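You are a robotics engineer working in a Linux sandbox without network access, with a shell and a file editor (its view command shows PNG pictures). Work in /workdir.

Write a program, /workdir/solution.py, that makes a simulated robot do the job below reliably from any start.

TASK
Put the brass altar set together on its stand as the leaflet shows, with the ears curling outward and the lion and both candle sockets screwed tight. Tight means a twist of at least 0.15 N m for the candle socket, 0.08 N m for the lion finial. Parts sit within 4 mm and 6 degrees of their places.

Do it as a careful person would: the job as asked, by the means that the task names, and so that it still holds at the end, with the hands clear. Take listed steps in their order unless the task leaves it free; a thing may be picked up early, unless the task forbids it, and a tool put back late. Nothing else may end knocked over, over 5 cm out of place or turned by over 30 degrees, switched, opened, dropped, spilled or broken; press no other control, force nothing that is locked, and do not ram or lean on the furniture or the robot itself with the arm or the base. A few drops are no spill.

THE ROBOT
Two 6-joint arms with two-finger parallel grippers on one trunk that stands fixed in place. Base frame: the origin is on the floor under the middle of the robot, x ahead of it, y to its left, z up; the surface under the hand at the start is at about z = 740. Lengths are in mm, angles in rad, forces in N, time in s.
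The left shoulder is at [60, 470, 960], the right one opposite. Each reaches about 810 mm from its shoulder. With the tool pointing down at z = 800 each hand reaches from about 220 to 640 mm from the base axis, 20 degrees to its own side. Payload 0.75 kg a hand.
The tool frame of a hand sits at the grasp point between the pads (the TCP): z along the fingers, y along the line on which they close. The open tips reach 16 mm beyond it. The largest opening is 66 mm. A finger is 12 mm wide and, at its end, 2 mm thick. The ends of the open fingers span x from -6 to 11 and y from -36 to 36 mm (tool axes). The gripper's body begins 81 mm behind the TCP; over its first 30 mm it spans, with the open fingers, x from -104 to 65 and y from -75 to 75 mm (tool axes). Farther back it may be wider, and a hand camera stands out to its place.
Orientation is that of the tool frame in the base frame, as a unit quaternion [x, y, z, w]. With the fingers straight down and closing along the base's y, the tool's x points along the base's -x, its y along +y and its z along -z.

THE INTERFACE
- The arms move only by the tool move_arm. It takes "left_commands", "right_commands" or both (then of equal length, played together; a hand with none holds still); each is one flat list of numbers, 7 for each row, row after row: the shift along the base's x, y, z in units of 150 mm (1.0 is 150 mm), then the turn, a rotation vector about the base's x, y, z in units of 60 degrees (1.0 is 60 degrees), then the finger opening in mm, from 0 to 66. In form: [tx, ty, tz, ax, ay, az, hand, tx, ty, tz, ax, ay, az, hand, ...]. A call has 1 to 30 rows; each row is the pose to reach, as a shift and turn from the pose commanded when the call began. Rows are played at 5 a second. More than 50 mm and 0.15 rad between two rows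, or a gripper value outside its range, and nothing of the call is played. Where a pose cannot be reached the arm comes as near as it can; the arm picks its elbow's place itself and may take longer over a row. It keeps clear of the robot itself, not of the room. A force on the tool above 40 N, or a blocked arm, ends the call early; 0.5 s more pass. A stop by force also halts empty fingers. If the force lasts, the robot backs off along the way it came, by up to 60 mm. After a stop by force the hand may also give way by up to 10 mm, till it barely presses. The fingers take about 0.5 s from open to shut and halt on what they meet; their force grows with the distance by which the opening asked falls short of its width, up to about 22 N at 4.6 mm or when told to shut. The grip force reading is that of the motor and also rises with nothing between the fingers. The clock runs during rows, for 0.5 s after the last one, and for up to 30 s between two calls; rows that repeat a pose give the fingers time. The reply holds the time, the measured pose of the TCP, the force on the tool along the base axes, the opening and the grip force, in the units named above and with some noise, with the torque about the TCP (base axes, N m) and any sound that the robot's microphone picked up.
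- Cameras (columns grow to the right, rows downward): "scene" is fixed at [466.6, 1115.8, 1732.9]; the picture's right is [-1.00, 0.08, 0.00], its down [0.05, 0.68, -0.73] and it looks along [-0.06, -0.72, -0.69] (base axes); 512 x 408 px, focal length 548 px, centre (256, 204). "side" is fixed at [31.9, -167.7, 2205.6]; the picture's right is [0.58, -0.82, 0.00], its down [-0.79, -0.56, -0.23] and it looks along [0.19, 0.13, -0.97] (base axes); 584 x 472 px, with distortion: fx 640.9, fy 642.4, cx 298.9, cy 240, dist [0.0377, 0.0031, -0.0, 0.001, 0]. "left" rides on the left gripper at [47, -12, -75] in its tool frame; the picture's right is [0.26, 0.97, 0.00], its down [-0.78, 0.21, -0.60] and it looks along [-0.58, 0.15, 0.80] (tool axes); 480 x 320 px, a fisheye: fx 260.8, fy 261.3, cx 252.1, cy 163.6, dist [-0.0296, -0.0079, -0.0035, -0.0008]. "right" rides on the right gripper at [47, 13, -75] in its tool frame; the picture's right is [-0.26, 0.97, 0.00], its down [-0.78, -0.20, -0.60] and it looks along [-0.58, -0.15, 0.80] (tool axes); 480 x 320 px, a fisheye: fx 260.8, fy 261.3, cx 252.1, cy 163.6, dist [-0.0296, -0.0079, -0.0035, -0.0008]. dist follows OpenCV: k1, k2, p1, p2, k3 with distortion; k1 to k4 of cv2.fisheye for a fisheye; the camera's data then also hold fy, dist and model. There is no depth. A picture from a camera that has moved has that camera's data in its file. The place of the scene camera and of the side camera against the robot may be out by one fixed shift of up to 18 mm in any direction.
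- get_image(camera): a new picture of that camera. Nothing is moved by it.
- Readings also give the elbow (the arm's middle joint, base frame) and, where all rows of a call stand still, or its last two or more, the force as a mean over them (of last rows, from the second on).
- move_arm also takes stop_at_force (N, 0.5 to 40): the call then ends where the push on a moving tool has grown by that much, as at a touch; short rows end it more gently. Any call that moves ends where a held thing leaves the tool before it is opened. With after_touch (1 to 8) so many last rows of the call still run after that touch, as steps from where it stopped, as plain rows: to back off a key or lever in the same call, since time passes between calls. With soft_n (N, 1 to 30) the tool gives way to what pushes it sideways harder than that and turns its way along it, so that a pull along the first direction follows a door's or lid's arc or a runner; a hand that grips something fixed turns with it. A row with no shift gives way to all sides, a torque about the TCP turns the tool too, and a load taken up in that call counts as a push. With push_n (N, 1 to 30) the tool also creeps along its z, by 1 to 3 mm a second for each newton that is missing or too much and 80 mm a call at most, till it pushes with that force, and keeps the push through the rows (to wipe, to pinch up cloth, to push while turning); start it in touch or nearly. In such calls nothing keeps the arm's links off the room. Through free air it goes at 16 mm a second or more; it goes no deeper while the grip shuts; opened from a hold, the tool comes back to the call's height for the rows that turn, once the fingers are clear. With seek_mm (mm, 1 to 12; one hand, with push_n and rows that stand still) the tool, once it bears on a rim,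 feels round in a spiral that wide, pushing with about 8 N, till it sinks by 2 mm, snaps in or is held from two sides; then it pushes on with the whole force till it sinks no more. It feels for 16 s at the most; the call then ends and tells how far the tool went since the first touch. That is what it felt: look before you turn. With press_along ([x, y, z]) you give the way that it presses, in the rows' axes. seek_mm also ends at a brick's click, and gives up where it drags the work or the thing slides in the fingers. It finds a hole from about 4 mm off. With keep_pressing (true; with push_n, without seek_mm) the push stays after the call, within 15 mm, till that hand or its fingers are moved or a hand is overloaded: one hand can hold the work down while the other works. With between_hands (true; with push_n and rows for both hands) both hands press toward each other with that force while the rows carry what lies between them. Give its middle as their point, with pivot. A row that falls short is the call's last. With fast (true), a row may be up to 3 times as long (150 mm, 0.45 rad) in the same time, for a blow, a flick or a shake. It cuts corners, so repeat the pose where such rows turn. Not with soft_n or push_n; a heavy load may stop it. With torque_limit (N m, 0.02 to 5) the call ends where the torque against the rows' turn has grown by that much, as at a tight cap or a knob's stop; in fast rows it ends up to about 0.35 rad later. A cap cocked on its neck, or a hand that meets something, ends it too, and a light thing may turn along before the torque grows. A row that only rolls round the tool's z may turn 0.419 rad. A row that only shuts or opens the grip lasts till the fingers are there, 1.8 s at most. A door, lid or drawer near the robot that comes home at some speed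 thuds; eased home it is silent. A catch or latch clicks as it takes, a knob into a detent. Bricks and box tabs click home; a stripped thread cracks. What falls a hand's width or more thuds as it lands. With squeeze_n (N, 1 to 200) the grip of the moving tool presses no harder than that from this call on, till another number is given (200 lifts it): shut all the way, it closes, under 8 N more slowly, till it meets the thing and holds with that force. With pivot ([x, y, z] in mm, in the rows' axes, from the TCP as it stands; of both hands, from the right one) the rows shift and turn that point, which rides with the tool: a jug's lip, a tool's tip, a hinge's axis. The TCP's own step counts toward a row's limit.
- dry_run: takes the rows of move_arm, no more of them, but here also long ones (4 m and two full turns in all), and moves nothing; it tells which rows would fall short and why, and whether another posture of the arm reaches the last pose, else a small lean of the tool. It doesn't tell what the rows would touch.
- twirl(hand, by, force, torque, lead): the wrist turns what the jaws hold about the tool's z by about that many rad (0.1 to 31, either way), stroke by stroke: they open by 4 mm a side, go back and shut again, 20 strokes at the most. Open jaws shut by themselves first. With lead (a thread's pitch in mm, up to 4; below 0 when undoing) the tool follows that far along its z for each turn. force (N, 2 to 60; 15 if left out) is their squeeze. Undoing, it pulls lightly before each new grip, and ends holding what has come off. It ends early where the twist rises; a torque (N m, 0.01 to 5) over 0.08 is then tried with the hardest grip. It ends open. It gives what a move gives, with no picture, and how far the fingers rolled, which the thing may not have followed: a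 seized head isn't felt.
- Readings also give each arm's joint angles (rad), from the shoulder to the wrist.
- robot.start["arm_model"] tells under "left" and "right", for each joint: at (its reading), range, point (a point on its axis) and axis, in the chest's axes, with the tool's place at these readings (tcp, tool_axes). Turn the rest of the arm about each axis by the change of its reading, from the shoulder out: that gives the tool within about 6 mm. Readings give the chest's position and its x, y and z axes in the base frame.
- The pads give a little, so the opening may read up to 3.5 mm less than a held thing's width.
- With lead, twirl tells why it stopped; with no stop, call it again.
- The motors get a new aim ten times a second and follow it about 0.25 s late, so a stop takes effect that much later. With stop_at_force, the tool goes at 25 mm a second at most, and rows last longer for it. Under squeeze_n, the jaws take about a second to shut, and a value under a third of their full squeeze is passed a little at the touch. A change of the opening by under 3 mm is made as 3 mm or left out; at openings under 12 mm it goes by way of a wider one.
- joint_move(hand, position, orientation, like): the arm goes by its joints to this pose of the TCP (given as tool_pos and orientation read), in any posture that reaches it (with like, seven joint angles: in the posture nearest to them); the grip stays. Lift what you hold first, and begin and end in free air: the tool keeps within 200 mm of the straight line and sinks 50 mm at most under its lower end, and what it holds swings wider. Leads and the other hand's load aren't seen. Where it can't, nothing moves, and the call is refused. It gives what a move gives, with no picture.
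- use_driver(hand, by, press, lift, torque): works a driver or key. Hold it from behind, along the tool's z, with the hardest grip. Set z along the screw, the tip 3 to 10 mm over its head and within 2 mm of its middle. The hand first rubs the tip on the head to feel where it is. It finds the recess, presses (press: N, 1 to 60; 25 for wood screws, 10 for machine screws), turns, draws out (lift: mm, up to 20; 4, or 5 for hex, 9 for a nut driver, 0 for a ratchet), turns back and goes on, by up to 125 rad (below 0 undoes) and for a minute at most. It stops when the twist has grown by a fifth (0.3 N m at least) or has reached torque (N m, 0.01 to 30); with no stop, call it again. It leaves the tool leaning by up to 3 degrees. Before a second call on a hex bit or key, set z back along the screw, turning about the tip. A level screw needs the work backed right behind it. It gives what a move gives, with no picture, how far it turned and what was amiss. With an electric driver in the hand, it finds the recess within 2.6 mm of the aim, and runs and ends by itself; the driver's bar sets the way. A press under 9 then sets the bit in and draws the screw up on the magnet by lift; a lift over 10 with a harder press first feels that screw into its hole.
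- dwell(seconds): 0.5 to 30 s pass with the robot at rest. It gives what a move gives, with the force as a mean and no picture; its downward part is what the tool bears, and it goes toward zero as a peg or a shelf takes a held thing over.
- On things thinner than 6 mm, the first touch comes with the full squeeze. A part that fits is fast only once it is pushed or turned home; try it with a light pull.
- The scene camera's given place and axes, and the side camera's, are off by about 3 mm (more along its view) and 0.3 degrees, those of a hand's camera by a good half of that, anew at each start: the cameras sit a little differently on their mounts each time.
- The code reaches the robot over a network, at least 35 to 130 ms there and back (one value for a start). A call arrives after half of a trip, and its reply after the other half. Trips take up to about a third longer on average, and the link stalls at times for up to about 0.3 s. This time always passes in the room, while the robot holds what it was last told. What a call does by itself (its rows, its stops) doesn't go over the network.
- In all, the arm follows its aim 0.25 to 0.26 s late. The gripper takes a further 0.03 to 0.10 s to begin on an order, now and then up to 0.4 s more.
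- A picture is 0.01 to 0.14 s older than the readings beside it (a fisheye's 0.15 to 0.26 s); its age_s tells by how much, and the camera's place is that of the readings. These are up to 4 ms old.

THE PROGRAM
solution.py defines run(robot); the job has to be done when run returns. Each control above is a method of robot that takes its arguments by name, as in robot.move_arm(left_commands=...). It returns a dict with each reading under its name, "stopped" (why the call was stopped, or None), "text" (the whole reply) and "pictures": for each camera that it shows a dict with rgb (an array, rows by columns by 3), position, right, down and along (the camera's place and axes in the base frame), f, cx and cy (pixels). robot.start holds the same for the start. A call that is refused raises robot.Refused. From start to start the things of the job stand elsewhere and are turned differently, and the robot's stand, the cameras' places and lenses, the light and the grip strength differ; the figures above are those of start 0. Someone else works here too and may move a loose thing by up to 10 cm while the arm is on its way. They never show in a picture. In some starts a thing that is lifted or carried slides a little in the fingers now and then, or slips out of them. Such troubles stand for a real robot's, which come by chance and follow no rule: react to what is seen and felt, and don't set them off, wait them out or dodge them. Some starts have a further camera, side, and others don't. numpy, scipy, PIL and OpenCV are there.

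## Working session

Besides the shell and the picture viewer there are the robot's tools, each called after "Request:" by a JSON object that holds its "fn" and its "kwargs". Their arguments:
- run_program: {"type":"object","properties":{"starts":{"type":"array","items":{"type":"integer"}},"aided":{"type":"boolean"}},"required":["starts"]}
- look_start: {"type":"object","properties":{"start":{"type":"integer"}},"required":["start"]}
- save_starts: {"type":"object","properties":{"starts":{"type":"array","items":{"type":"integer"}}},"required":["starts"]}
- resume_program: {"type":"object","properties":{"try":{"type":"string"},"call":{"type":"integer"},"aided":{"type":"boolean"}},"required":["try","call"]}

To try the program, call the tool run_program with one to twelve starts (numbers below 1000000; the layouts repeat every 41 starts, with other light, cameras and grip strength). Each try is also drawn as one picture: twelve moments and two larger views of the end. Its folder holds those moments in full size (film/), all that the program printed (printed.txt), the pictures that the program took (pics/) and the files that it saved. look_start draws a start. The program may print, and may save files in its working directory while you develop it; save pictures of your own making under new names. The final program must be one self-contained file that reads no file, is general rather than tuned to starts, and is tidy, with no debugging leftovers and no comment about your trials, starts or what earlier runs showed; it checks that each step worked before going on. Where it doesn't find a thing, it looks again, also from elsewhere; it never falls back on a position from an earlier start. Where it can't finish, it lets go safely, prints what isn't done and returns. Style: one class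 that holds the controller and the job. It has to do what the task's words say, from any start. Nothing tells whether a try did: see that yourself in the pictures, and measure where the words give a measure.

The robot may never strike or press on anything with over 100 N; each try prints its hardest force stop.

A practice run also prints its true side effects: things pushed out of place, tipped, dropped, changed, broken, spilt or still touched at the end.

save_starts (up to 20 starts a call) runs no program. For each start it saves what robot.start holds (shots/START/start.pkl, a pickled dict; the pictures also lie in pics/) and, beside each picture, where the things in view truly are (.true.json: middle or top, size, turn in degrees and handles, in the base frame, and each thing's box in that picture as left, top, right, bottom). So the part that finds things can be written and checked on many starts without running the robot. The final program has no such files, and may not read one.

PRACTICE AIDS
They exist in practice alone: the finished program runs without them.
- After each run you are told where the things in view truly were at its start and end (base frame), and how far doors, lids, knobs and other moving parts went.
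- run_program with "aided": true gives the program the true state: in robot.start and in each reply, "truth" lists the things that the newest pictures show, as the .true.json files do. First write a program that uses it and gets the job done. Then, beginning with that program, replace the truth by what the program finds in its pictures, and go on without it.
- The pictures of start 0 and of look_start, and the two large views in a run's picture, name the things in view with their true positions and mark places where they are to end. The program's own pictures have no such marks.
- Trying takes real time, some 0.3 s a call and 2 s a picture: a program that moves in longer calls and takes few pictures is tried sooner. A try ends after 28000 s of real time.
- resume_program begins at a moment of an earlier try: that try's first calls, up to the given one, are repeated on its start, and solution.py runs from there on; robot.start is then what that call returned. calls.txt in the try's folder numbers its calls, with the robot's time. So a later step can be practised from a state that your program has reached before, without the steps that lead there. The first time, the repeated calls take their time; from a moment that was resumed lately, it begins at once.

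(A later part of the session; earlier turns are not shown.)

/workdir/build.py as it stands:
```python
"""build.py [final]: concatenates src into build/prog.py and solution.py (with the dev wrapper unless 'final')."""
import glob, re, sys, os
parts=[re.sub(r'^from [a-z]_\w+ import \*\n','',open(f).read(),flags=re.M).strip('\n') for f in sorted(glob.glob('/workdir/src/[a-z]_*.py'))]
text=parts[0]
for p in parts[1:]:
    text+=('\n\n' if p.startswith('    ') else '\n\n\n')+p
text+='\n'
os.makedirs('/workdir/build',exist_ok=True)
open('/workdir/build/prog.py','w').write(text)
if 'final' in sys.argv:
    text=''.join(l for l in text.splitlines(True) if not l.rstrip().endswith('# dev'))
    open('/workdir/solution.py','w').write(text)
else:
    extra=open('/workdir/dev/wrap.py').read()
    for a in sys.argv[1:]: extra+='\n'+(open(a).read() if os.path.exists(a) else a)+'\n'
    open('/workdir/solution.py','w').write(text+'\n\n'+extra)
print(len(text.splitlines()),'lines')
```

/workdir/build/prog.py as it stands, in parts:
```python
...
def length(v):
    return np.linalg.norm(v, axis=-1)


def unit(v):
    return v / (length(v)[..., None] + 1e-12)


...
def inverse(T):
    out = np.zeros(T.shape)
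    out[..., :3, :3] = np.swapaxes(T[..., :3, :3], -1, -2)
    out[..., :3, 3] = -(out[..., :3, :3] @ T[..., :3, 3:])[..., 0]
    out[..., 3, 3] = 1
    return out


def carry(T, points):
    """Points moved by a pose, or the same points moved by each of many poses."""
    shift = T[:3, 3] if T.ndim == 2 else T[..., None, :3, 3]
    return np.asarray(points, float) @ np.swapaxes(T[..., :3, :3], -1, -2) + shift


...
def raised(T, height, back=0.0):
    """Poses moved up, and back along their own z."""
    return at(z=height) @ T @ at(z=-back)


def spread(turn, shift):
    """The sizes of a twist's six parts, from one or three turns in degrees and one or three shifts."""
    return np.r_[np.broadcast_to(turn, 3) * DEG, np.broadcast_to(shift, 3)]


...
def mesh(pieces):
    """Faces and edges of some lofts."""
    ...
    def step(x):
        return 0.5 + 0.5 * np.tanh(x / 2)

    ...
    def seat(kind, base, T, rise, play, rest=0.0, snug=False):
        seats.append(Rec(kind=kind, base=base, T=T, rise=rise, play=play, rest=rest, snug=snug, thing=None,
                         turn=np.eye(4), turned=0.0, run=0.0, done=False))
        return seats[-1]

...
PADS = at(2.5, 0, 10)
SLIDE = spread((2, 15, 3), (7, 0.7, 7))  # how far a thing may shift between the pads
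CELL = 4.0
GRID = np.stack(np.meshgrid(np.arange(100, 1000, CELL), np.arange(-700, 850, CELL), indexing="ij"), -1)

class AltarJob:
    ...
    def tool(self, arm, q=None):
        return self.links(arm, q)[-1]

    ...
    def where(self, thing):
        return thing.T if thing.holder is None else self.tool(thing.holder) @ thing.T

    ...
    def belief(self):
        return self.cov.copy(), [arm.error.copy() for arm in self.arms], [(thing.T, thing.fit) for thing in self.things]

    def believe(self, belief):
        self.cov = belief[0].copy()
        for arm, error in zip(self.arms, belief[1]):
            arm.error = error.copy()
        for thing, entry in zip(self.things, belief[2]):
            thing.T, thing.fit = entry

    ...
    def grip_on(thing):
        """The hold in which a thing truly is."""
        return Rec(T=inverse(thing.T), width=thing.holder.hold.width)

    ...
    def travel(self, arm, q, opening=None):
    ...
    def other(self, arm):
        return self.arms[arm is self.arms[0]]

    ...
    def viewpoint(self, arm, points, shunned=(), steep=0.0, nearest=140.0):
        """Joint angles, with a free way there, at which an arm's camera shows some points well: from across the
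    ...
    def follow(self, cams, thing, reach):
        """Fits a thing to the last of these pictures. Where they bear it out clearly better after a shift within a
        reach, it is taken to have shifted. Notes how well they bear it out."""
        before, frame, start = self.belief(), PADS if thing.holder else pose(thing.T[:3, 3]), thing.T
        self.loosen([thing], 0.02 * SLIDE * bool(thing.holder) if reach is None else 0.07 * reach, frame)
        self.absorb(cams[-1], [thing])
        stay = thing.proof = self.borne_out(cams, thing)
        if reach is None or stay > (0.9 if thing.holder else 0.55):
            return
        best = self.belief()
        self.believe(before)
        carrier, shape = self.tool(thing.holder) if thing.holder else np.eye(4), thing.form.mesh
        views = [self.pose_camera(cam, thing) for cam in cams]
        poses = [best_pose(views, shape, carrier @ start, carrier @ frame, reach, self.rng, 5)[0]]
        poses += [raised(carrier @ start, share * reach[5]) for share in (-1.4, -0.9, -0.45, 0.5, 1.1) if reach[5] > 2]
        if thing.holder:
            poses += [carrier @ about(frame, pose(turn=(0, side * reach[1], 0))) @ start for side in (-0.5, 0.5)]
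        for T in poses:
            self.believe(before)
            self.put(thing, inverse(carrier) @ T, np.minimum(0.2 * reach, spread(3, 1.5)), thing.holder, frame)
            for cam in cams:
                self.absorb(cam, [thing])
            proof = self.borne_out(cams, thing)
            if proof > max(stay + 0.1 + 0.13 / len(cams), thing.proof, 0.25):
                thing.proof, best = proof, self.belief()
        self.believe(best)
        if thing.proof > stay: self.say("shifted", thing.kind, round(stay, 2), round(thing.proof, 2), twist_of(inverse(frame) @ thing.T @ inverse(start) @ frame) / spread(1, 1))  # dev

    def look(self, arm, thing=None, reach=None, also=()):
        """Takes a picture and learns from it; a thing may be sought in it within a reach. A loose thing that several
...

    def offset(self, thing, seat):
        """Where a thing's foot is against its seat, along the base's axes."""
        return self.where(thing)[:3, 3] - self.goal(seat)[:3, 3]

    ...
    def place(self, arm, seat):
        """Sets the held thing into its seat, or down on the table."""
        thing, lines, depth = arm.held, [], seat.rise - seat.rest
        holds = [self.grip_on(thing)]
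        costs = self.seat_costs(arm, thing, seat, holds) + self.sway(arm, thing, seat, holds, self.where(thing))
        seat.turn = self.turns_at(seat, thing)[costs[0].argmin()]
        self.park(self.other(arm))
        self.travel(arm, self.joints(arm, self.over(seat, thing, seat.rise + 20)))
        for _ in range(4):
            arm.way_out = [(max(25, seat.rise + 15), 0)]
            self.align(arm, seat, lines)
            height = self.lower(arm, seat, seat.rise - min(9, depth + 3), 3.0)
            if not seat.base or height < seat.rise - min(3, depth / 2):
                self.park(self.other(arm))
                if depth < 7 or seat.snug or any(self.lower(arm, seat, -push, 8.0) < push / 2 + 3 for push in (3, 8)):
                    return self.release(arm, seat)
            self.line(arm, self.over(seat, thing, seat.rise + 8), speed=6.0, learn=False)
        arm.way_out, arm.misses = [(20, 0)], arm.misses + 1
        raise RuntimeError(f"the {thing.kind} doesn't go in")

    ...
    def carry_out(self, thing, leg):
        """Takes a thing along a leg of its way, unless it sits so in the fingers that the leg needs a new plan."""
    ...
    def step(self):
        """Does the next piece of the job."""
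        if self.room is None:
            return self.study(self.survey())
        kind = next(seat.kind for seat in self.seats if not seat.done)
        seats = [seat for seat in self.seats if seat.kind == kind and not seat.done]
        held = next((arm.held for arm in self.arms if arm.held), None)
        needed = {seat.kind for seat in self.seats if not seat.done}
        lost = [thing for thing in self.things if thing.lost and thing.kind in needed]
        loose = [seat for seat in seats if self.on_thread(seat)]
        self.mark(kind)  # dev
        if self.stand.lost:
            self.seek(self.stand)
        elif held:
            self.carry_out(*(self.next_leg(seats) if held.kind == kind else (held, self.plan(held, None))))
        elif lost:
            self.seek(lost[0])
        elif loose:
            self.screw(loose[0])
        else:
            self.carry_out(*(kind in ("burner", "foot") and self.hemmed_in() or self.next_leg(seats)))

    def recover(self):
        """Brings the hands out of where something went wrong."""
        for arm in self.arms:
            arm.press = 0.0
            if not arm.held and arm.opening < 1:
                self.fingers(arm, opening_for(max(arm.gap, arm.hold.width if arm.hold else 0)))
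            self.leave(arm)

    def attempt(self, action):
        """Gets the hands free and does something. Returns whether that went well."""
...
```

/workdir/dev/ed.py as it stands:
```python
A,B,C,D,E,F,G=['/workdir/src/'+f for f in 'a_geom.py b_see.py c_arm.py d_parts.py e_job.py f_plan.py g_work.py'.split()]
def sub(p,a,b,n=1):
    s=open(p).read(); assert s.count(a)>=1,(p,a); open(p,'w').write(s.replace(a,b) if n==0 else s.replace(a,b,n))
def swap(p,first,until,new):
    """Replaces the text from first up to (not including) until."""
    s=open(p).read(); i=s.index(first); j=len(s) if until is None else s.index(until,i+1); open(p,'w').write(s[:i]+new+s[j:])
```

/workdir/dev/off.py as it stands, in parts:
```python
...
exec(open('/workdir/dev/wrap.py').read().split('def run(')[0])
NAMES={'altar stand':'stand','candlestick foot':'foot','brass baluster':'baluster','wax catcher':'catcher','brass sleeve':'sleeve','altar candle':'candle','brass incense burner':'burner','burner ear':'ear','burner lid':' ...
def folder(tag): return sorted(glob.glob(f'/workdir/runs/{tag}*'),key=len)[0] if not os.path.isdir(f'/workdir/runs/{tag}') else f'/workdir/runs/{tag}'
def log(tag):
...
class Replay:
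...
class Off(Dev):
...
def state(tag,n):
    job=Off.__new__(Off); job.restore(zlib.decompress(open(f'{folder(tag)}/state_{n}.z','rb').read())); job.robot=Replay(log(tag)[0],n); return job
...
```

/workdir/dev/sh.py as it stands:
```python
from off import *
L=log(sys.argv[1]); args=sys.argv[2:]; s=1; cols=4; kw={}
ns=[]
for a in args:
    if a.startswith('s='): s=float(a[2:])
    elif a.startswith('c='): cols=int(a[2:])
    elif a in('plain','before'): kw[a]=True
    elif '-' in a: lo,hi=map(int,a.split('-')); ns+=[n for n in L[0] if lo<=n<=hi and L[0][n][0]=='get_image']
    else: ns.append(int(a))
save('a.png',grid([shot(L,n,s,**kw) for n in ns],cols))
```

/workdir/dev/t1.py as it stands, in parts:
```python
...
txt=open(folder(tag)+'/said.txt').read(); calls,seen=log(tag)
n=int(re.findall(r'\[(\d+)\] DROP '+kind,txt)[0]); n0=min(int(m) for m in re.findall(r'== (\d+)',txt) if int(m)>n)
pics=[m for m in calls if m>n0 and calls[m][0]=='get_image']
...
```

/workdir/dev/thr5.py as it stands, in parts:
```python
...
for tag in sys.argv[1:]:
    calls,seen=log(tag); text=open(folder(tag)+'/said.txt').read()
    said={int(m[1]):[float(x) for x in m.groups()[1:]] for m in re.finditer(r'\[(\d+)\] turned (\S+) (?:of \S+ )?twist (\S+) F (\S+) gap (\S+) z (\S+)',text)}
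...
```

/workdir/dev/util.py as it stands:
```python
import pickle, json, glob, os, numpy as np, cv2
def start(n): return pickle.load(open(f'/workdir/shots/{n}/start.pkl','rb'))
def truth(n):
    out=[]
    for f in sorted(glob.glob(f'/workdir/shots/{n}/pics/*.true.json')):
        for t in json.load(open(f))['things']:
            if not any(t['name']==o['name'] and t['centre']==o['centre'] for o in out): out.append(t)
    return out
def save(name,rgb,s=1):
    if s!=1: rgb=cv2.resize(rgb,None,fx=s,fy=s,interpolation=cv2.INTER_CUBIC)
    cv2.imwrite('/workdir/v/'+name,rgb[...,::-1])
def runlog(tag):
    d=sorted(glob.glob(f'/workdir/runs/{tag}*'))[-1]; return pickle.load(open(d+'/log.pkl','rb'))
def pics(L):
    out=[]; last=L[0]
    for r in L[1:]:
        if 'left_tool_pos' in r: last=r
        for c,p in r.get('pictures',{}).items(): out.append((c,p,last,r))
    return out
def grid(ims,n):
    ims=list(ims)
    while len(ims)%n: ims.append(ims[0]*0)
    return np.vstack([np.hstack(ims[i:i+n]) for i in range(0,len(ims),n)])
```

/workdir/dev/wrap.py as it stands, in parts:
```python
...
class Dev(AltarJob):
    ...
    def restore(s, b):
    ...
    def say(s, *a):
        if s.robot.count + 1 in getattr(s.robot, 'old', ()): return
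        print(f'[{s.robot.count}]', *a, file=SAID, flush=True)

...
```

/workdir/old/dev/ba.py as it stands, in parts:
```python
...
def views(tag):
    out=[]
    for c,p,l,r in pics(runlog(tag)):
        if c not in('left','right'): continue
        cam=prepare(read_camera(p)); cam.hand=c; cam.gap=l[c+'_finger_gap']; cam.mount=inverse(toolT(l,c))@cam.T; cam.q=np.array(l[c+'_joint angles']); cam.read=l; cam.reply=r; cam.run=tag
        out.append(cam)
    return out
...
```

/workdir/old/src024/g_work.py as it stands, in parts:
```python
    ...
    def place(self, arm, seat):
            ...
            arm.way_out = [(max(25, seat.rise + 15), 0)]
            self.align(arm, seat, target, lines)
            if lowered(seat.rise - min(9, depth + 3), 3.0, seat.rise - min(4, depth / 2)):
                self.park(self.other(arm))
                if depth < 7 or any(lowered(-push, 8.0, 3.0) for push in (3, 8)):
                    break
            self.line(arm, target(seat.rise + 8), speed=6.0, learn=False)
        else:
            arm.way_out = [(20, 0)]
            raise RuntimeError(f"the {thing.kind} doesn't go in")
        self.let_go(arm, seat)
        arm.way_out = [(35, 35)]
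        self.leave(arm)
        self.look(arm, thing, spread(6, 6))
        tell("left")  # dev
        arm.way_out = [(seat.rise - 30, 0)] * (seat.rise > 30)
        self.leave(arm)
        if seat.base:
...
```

```bash
cd /workdir/dev; export OMP_NUM_THREADS=1; python - <<'E'
from ed import *
sub(G,'''        thing, lines, depth = arm.held, [], seat.rise - seat.rest
        holds = [self.grip_on(thing)]
''','''        thing, lines, depth = arm.held, [], seat.rise - seat.rest
        holds, arm.misses = [self.grip_on(thing)], arm.misses + 1
''')
sub(G,'''        arm.way_out, arm.misses = [(20, 0)], arm.misses + 1
''','''        arm.way_out = [(20, 0)]
''')
sub(G,'''    def offset(self, thing, seat):
''','''    def check_load(self, arm):
        """Has the other hand see from the side how a thing sits in the fingers, where it may have slid far."""
        thing, viewer = arm.held, self.other(arm)
        own, T = self.look(arm, thing), self.where(thing)
        points = [T[:3, 3], carry(T, thing.form.mesh.middle)]
        q = self.viewpoint(viewer, points, [unit(points[1] - own.T[:3, 3])], 0.3, 200.0)
        if q is not None:
            self.travel(viewer, q, 66)
            self.follow([own, self.look(viewer, thing, FAR_SLIDE, [own])], thing, SLIDE)
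            self.say("load", round(thing.proof, 2), "moved", (self.where(thing) - T)[:3, 3])  # dev

    def offset(self, thing, seat):
''')
sub(G,'''        elif held:
            self.carry_out(''','''        elif held:
            if held.holder.misses:
                self.check_load(held.holder)
            self.carry_out(''')
sub(E,'''SLIDE = spread((2, 15, 3), (7, 0.7, 7))  # how far a thing may shift between the pads
''','''SLIDE = spread((2, 15, 3), (7, 0.7, 7))  # how far a thing may shift between the pads
FAR_SLIDE = spread((2, 15, 3), (25, 0.7, 25))
''')
E
cd ..; python build.py "WALL=7000"; cd dev; cat > t8.py <<'E'
from off import *
tag,n0,n1=sys.argv[1],int(sys.argv[2]),int(sys.argv[3])
job=state(tag,n0); job.robot.old=()
class Stop(Exception): pass
orig=Off.follow
def follow(s,cams,thing,reach):
    if s.robot.count==n1:
        before=s.belief(); T=s.where(thing)
        for k in range(6):
            s.believe(before); orig(s,cams,thing,FAR_SLIDE); a=(round(thing.proof,2),(s.where(thing)-T)[:3,3]); orig(s,cams,thing,SLIDE); print(a,round(thing.proof,2),(s.where(thing)-T)[:3,3])
        raise Stop
    orig(s,cams,thing,reach)
Off.follow=follow
for a in job.arms: a.misses=0
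try: job.attempt(job.step)
except Stop: pass
E
python t8.py 033_start132 618 625; python sh.py 033_start132 622-625 s=1.5 c=2
```

```text
2252 lines
[618] leg foot right cost 0.7 pitch 72.0 width 6 
(np.float64(0.04), array([-0.01, -0.01,  0.01])) 0.02 [0.13 0.01 0.07]
(np.float64(0.04), array([-0.01, -0.01,  0.01])) 0.02 [0.13 0.01 0.07]
(np.float64(0.04), array([-0.01, -0.01,  0.01])) 0.02 [0.13 0.01 0.07]
(np.float64(0.04), array([-0.01, -0.01,  0.01])) 0.02 [0.13 0.01 0.07]
(np.float64(0.04), array([-0.01, -0.01,  0.01])) 0.02 [0.13 0.01 0.07]
(np.float64(0.04), array([-0.01, -0.01,  0.01])) 0.02 [0.13 0.01 0.07]
```

View /workdir/v/a.png

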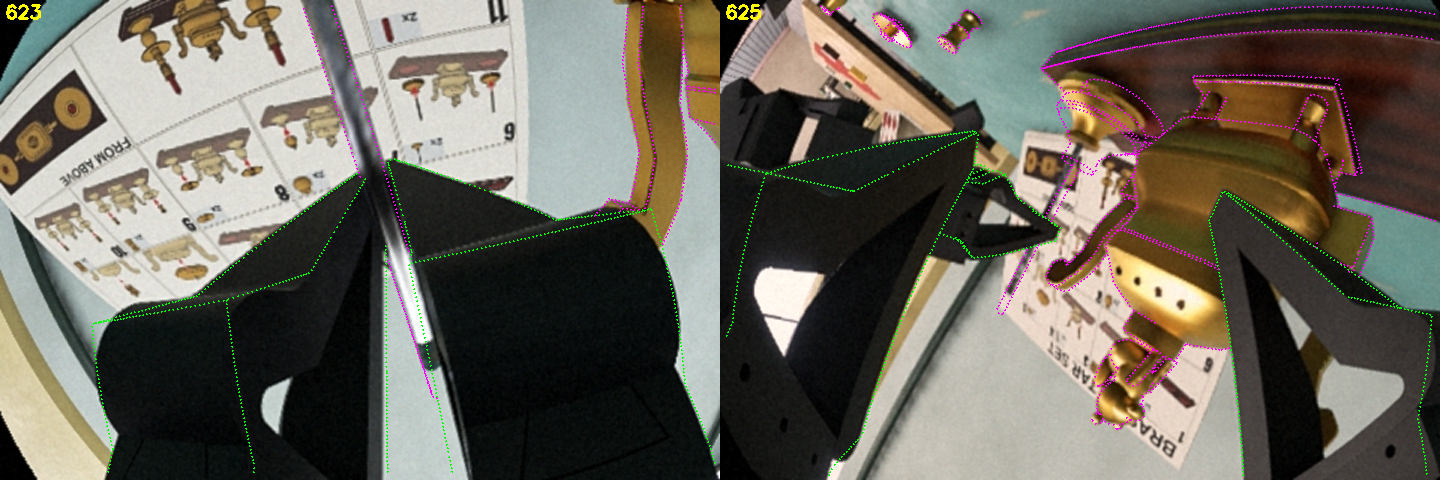

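```bash
cd /workdir/dev; export OMP_NUM_THREADS=1; cat > t9.py <<'E'
"""Wide search for a held thing after a made-up slide, in the logged side views."""
from off import *
import pickle
tag=sys.argv[1]; text=open(folder(tag)+'/said.txt').read(); L=log(tag)
marks=[int(m[1]) for m in re.finditer(r'== (\d+) ',text)]; views=[int(m[1]) for m in re.finditer(r'\[(\d+)\] view ',text)]
class Stop(Exception): pass
orig=Off.follow; cases=[]
Off.say=lambda s,*a: None
Off.check_load=lambda s,arm: None
for n1 in views:
    n0=max(m for m in marks if m<n1)
    job=Off.__new__(Off); job.restore(zlib.decompress(open(f'{folder(tag)}/state_{n0}.z','rb').read())); job.robot=Replay(L[0],n0); job.robot.old=()
    def follow(s,cams,thing,reach):
        if s.robot.count==n1 and len(cams)==2:
            if thing.kind in('foot','ear','candle','sleeve','baluster'):
                before=s.belief(); orig(s,cams,thing,reach); T=s.where(thing); p0=thing.proof; out=[]
                for d in (0,15,22,30,38):
                    s.believe(before); thing.T=inverse(s.tool(thing.holder))@raised(s.where(thing),d)
                    orig(s,cams,thing,FAR_SLIDE); orig(s,cams,thing,SLIDE); out.append(f'{d}:{length((s.where(thing)-T)[:3,3]):.1f}({thing.proof:.2f})')
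                print(tag,n1,thing.kind,round(p0,2),' '.join(out),flush=True)
            raise Stop
        orig(s,cams,thing,reach)
    Off.follow=follow
    try: job.recover(); job.step()
    except Stop: pass
    except Exception as e: print(tag,n1,'ERR',repr(e)[:60])
E
(timeout 550 python t9.py 033_start71 > /tmp/a.txt 2>&1 &) ; timeout 550 python t9.py 033_start91 > /tmp/b.txt 2>&1; sleep 5; cat /tmp/a.txt /tmp/b.txt | cut -c1-150
```

```text
033_start71 149 ear 0.16 0:0.6(0.16) 15:1.0(0.33) 22:19.4(0.05) 30:0.8(0.25) 38:1.3(0.39)
033_start71 192 ear 0.41 0:1.6(0.52) 15:1.1(0.34) 22:1.6(0.39) 30:1.7(0.39) 38:0.5(0.40)
033_start71 497 foot 0.2 0:0.2(0.20) 15:1.2(0.25) 22:22.7(-0.05) 30:29.6(-0.07) 38:37.7(-0.06)
033_start71 523 foot 0.54 0:0.3(0.56) 15:0.2(0.53) 22:0.1(0.54) 30:0.1(0.53) 38:0.1(0.53)
033_start71 549 baluster 0.42 0:0.5(0.41) 15:0.3(0.43) 22:0.2(0.43) 30:0.2(0.43) 38:0.0(0.43)
033_start71 577 baluster 0.74 0:0.4(0.74) 15:0.2(0.84) 22:0.2(0.77) 30:0.3(0.79) 38:0.2(0.76)
033_start71 665 sleeve 0.47 0:0.1(0.46) 15:0.3(0.50) 22:0.2(0.48) 30:0.2(0.48) 38:0.2(0.47)
033_start71 692 sleeve 0.27 0:0.2(0.31) 15:0.7(0.33) 22:0.2(0.34) 30:0.3(0.31) 38:0.3(0.31)
033_start71 1116 candle 0.78 0:0.2(0.78) 15:0.1(0.78) 22:0.2(0.84) 30:6.5(0.67) 38:0.2(0.78)
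033_start91 84 ear 0.1 0:0.4(0.10) 15:14.5(-0.16) 22:21.0(-0.12) 30:30.2(-0.05) 38:0.5(0.36)
033_start91 133 ear 0.63 0:0.7(0.61) 15:0.6(0.62) 22:0.2(0.65) 30:1.6(0.56) 38:0.6(0.63)
033_start91 472 foot 0.19 0:0.3(0.19) 15:14.5(-0.08) 22:24.1(-0.04) 30:28.7(-0.02) 38:33.4(-0.05)
033_start91 499 foot 0.14 0:0.1(0.16) 15:15.6(-0.07) 22:22.6(-0.10) 30:30.6(-0.08) 38:38.2(-0.06)
033_start91 523 baluster 0.31 0:0.7(0.33) 15:0.5(0.32) 22:0.3(0.32) 30:0.4(0.32) 38:38.9(0.01)
033_start91 552 baluster 0.55 0:0.5(0.47) 15:0.5(0.56) 22:0.4(0.56) 30:0.4(0.56) 38:0.4(0.56)
033_start91 654 sleeve 0.32 0:0.1(0.32) 15:0.1(0.34) 22:0.1(0.33) 30:0.1(0.33) 38:0.3(0.32)
033_start91 684 sleeve 0.41 0:0.4(0.45) 15:0.1(0.38) 22:0.5(0.37) 30:0.4(0.35) 38:0.3(0.46)
033_start91 1230 candle 0.59 0:0.4(0.60) 15:13.4(0.50) 22:20.8(0.43) 30:6.3(0.49) 38:0.9(0.68)
033_start91 1265 candle 0.33 0:0.4(0.35) 15:19.5(0.32) 22:0.2(0.54) 30:0.2(0.36) 38:0.3(0.36)
```

```bash
cd /workdir/dev; export OMP_NUM_THREADS=1; python - <<'E'
from ed import *
sub(G,'''            if proof > max(stay + 0.1 + 0.13 / len(cams), thing.proof, 0.25):''','''            if proof > max(stay + 0.1 + 0.13 / len(cams), thing.proof, 0.25 * (reach is not FAR_SLIDE)):''')
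E
cd ..; python build.py "WALL=7000"; cd dev; sed -i "s/if thing.kind in('foot','ear','candle','sleeve','baluster')/if thing.kind in sys.argv[2:]/" t9.py
(for t in 71 50 97 116; do timeout 250 python t9.py 033_start$t foot ear; done > /tmp/a.txt 2>&1 &) ; for t in 91 81 83 132; do timeout 250 python t9.py 033_start$t foot ear; done > /tmp/b.txt 2>&1; sleep 45; cat /tmp/a.txt /tmp/b.txt | cut -c1-150
```

```text
2252 lines
033_start71 149 ear 0.16 0:0.6(0.16) 15:1.0(0.33) 22:1.3(0.26) 30:0.8(0.25) 38:1.3(0.39)
033_start71 192 ear 0.41 0:1.6(0.52) 15:1.1(0.34) 22:1.6(0.39) 30:1.7(0.39) 38:0.5(0.40)
033_start71 497 foot 0.2 0:0.2(0.20) 15:0.3(0.21) 22:0.6(0.22) 30:0.8(0.21) 38:0.6(0.23)
033_start71 523 foot 0.54 0:0.3(0.56) 15:0.2(0.53) 22:0.1(0.54) 30:0.1(0.53) 38:0.1(0.53)
033_start50 81 ear 0.23 0:0.3(0.23) 15:0.4(0.26) 22:0.6(0.28) 30:0.7(0.19) 38:0.3(0.34)
033_start50 126 ear 0.7 0:0.6(0.72) 15:0.3(0.68) 22:0.9(0.71) 30:1.6(0.73) 38:0.3(0.69)
033_start50 438 foot 0.44 0:0.2(0.46) 15:0.2(0.45) 22:0.2(0.48) 30:0.2(0.49) 38:0.3(0.44)
033_start50 465 foot 0.21 0:0.3(0.21) 15:0.6(0.19) 22:0.0(0.20) 30:0.3(0.21) 38:0.1(0.22)
033_start97 106 ear 0.56 0:0.5(0.60) 15:0.1(0.62) 22:0.2(0.66) 30:0.5(0.56) 38:0.4(0.58)
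033_start97 149 ear 0.57 0:0.8(0.56) 15:0.3(0.55) 22:0.1(0.58) 30:3.1(0.46) 38:0.1(0.59)
033_start97 552 foot 0.4 0:0.1(0.41) 15:0.5(0.39) 22:0.2(0.47) 30:29.9(0.04) 38:0.6(0.35)
033_start97 584 foot 0.3 0:0.3(0.27) 15:0.5(0.37) 22:0.2(0.35) 30:0.4(0.37) 38:0.5(0.30)
033_start116 103 ear 0.31 0:0.2(0.28) 15:1.3(0.43) 22:0.2(0.30) 30:0.2(0.28) 38:0.2(0.30)
033_start116 132 ear 0.51 0:0.4(0.26) 15:0.3(0.30) 22:0.2(0.45) 30:0.3(0.38) 38:0.5(0.36)
033_start116 505 foot 0.17 0:0.1(0.19) 15:0.3(0.19) 22:0.4(0.20) 30:0.0(0.18) 38:0.2(0.17)
033_start116 530 foot 0.11 0:0.5(0.13) 15:0.3(0.12) 22:0.2(0.13) 30:0.8(0.12) 38:0.3(0.12)
033_start91 84 ear 0.1 0:0.4(0.10) 15:0.7(0.19) 22:0.9(0.30) 30:0.5(0.23) 38:0.5(0.36)
033_start91 133 ear 0.63 0:0.7(0.61) 15:0.6(0.62) 22:0.2(0.65) 30:1.6(0.56) 38:0.6(0.63)
033_start91 472 foot 0.19 0:0.3(0.19) 15:0.4(0.20) 22:0.7(0.20) 30:0.3(0.19) 38:0.2(0.19)
033_start91 499 foot 0.14 0:0.1(0.16) 15:0.4(0.12) 22:0.1(0.13) 30:0.5(0.19) 38:0.3(0.12)
033_start81 123 ear 0.41 0:1.4(0.44) 15:0.5(0.39) 22:1.4(0.40) 30:1.2(0.52) 38:0.2(0.40)
033_start81 175 ear 0.41 0:0.2(0.40) 15:0.9(0.41) 22:0.5(0.42) 30:0.5(0.46) 38:0.9(0.41)
033_start81 385 foot 0.29 0:0.6(0.33) 15:0.1(0.26) 22:0.4(0.28) 30:1.0(0.51) 38:0.1(0.27)
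033_start81 421 foot 0.23 0:0.2(0.35) 15:0.7(0.40) 22:0.3(0.28) 30:0.1(0.19) 38:0.6(0.29)
033_start83 105 ear 0.29 0:0.7(0.31) 15:2.4(0.31) 22:0.4(0.26) 30:1.2(0.25) 38:0.4(0.34)
033_start83 117 ear 0.2 0:1.2(0.20) 15:8.8(0.12) 22:3.4(0.18) 30:1.4(0.18) 38:1.3(0.21)
033_start83 164 ear 0.56 0:0.4(0.58) 15:0.5(0.59) 22:0.2(0.57) 30:0.4(0.55) 38:0.1(0.58)
033_start83 528 foot 0.33 0:0.1(0.32) 15:0.2(0.33) 22:0.1(0.35) 30:1.0(0.39) 38:0.1(0.38)
033_start83 559 foot 0.25 0:0.3(0.28) 15:0.3(0.21) 22:0.4(0.37) 30:0.9(0.27) 38:0.1(0.33)
033_start132 84 ear 0.2 0:1.6(0.26) 15:1.3(0.25) 22:2.1(0.28) 30:2.4(0.27) 38:2.7(0.26)
033_start132 131 ear 0.38 0:0.5(0.37) 15:0.7(0.42) 22:0.3(0.53) 30:0.6(0.32) 38:0.6(0.43)
033_start132 143 ear 0.29 0:0.2(0.29) 15:0.4(0.26) 22:0.2(0.30) 30:1.1(0.27) 38:0.1(0.30)
033_start132 535 foot 0.15 0:0.4(0.18) 15:0.2(0.16) 22:0.1(0.16) 30:0.1(0.15) 38:0.1(0.16)
033_start132 625 foot 0.03 0:0.3(0.02) 15:16.4(-0.01) 22:21.0(-0.05) 30:29.9(-0.04) 38:38.4(-0.07)
```

```bash
cd /workdir; python build.py "RESUME=('033_start132',548)" "WALL=420"
```

```text
2252 lines
```

Request:
{"fn": "resume_program", "kwargs": {"try": "033_start132", "call": 548, "aided": true}}

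```text
start 132: the program ran to its end; ended at 1301 s after 107 calls; force stops 0; side effects: none; picture: runs/034_start132/film.png
truly, at the start (base frame, mm): altar stand middle [564.0, 140.0, 755.0], turned -83.0 degrees; candlestick foot middle [382.0, 547.0, 822.0], turned -84.0 degrees; brass baluster middle [541.0, 411.0, 763.0], turned 63.0 degrees; wax catcher middle [326.0, 212.0, 753.0], turned 87.0 degrees; brass sleeve middle [410.0, 266.0, 760.0], turned -153.0 degrees; altar candle middle [273.0, -89.0, 781.0], turned -86.0 degrees; candlestick foot middle [576.0, -287.0, 822.0], turned -134.0 degrees; brass baluster middle [295.0, -426.0, 763.0], turned -88.0 degrees; wax catcher middle [415.0, -380.0, 753.0], turned 166.0 degrees; brass sleeve middle [470.0, -159.0, 760.0], turned -142.0 degrees; altar candle middle [283.0, -249.0, 781.0], turned -86.0 degrees; brass incense burner middle [343.0, 376.0, 791.0], turned -100.0 degrees; burner ear middle [277.0, -148.0, 787.0], turned -86.0 degrees; burner ear middle [281.0, -204.0, 787.0], turned -86.0 degrees; burner lid middle [396.0, -83.0, 761.0], turned -112.0 degrees; candle socket middle [439.0, 182.0, 756.0], turned -52.0 degrees
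truly, at the end (base frame, mm): altar stand middle [564.0, 140.0, 755.0], turned -83.0 degrees; candlestick foot middle [549.0, 276.0, 846.0], turned -122.0 degrees; brass baluster middle [550.0, 275.0, 829.0], turned 103.0 degrees; wax catcher middle [326.0, 212.0, 753.0], turned 87.0 degrees; brass sleeve middle [410.0, 266.0, 760.0], turned -153.0 degrees; altar candle middle [273.0, -90.0, 781.0], turned -87.0 degrees; candlestick foot middle [579.0, 2.0, 846.0], turned -47.0 degrees; brass baluster middle [580.0, 2.0, 829.0], turned 134.0 degrees; wax catcher middle [415.0, -380.0, 753.0], turned 166.0 degrees; brass sleeve middle [470.0, -159.0, 760.0], turned -142.0 degrees; altar candle middle [283.0, -250.0, 781.0], turned -86.0 degrees; brass incense burner middle [564.0, 139.0, 815.0], turned -85.0 degrees; burner ear middle [570.0, 68.0, 865.0], turned -85.0 degrees; burner ear middle [558.0, 211.0, 865.0], turned 95.0 degrees; burner lid middle [564.0, 139.0, 881.0], turned -88.0 degrees; candle socket middle [439.0, 182.0, 756.0], turned -52.0 degrees
Setback: the right hand was stopped short.
 line 2370, in run
    job.work()
    ~~~~~~~~^^
  File "solution.py", line 2242, in work
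    self.attempt(self.step)
    ~~~~~~~~~~~~^^^^^^^^^^^
  File "solution.py", line 2224, in attempt
    action()
    ~~~~~~^^
  File "solution.py", line 2198, in step
    self.mark(kind)  # dev
    ~~~~~~~~~^^^^^^
  File "solution.py", line 2312, in mark
    if time.time() - BEGUN > WALL and tag != 'end': raise TimeoutError
                                                    ^^^^^^^^^^^^^^^^^^
TimeoutError

wall 453 in calls 438
```

```bash
cd /workdir; cut -c1-170 runs/034_start132/said.txt | head -50; tail -3 solution.py
```

```text
== 548 t=1079 cpu=1 foot
[548] leg foot right cost 0.89 pitch 45.0 width 6 
[551] near foot 0.8 None moved [ 0.   -0.    0.    0.07  0.08 -0.  ]
[553] at 0.79 0.86 off [-0.36  0.29 -0.02  0.89 -1.04  0.92]
[556] gap 5.5 of 6 moved [ 0.09  0.41 -0.05]
[558] held 0.42 in hand [-0.15  0.51  0.21 -2.46  0.08  0.16] gap 5.5
[561] SETBACK the right hand was stopped short
== 562 t=1108 cpu=3 foot
[565] shifted foot -0.14 0.18 [ 0.51  4.47  1.72 21.83  0.12 17.46]
[565] load 0.21 moved [ -7.51  -2.47 -22.52]
[565] leg foot right cost 2.46 pitch 50.0 width 6 
[574] view 0.68 0.22 255.0 cos 0.26 changed [-2.03 -2.65  0.37]
[576] hover [-2.43 -2.07 -0.6 ] lean 0.7
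[578] hover [-3.22 -0.56 -0.81] lean 0.5
[580] hover [-2.89 -2.2  -0.74] lean 1.3
[582] hover [-3.08  0.04 -1.51] lean 0.6
[584] hover [-3.06 -1.39 -0.69] lean 0.6
[586] hover [-3.91 -1.79 -3.07] lean 0.8
[588] lowered off [-3.19 -2.25 -0.11] lean 0.7 press 0.0 F [-6.55 -4.19  5.01] proof 0.79
[593] left off [-0.03  0.17  0.23 -0.7   1.41  0.28] proof 0.6
== 593 t=1171 cpu=9 baluster
[593] leg baluster left cost 0.5 pitch 30.0 width 25 
[596] near baluster 1.15 0.91 moved [ 0.01 -0.01 -0.    0.11  0.13  0.01]
[598] at 0.98 0.8 off [ 0.27  0.25 -0.02 -0.24 -0.96  0.63]
[600] gap 23.1 of 25 moved [-3.27  0.98 -3.92]
[602] held 1.15 in hand [ 0.46  0.52 -0.01 -2.08  1.81 -4.34] gap 23.1
[609] view 1.15 0.62 320.0 cos 0.29 changed [ 0.85 -0.2   0.34]
[611] hover [1.08 0.73 3.76] lean 0.6
[613] hover [-0.76 -0.8   3.05] lean 0.3
[615] hover [ 0.25 -1.34  2.35] lean 0.4
[617] hover [-0.58 -0.24  2.25] lean 0.1
[619] lowered off [ -0.62  -0.77 112.37] lean 0.1 press 0.0 F [ 1.09 -0.43  1.02] proof 1.16
[622] lowered off [-0.74 -0.41  0.74] lean 0.6 press 0.0 F [-1.63 -0.02  5.7 ] proof 0.93
[625] left off [ 0.43  0.2  -0.1  -0.34  0.05  0.27] proof 0.88
== 626 t=1237 cpu=13 baluster
[626] leg baluster right cost 0.97 pitch 45.0 width 25 
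[629] near baluster 1.17 0.9 moved [ 0.01  0.01 -0.    0.07  0.03  0.01]
[631] at 1.08 0.88 off [-0.38  0.1  -0.03 -1.06  0.13  1.15]
[634] gap 24.4 of 25 moved [ 2.05  0.23 -2.01]
[636] held 1.27 in hand [-1.1  -1.63 -0.58  0.92 -1.08 -2.21] gap 23.7
[644] view 0.96 0.63 242.0 cos 0.12 changed [ 0.48  0.17 -1.35]
[646] hover [-0.64 -0.27 -0.57] lean 0.6
[648] lowered off [ -0.95  -1.57 113.83] lean 0.5 press 0.0 F [ 8.12  8.41 -1.69] proof 0.98
[651] lowered off [-0.2  -0.47  1.35] lean 0.9 press 0.0 F [-1.01 -0.34  3.88] proof 0.96
[654] left off [-0.02 -0.27  0.07 -0.31  0.46  0.36] proof 0.59
== 655 t=1301 cpu=16 catcher
== 655 t=1301 cpu=16 end
RESUME=('033_start132',548)

WALL=420
```

```bash
cd /workdir; rm -rf old/src035; cp -r src old/src035; python build.py "WALL=20000"; tail -2 solution.py; df -h /workdir | tail -1
```

```text
2252 lines

WALL=20000
/dev/vda        252G  4.8G   77G   6% /
```

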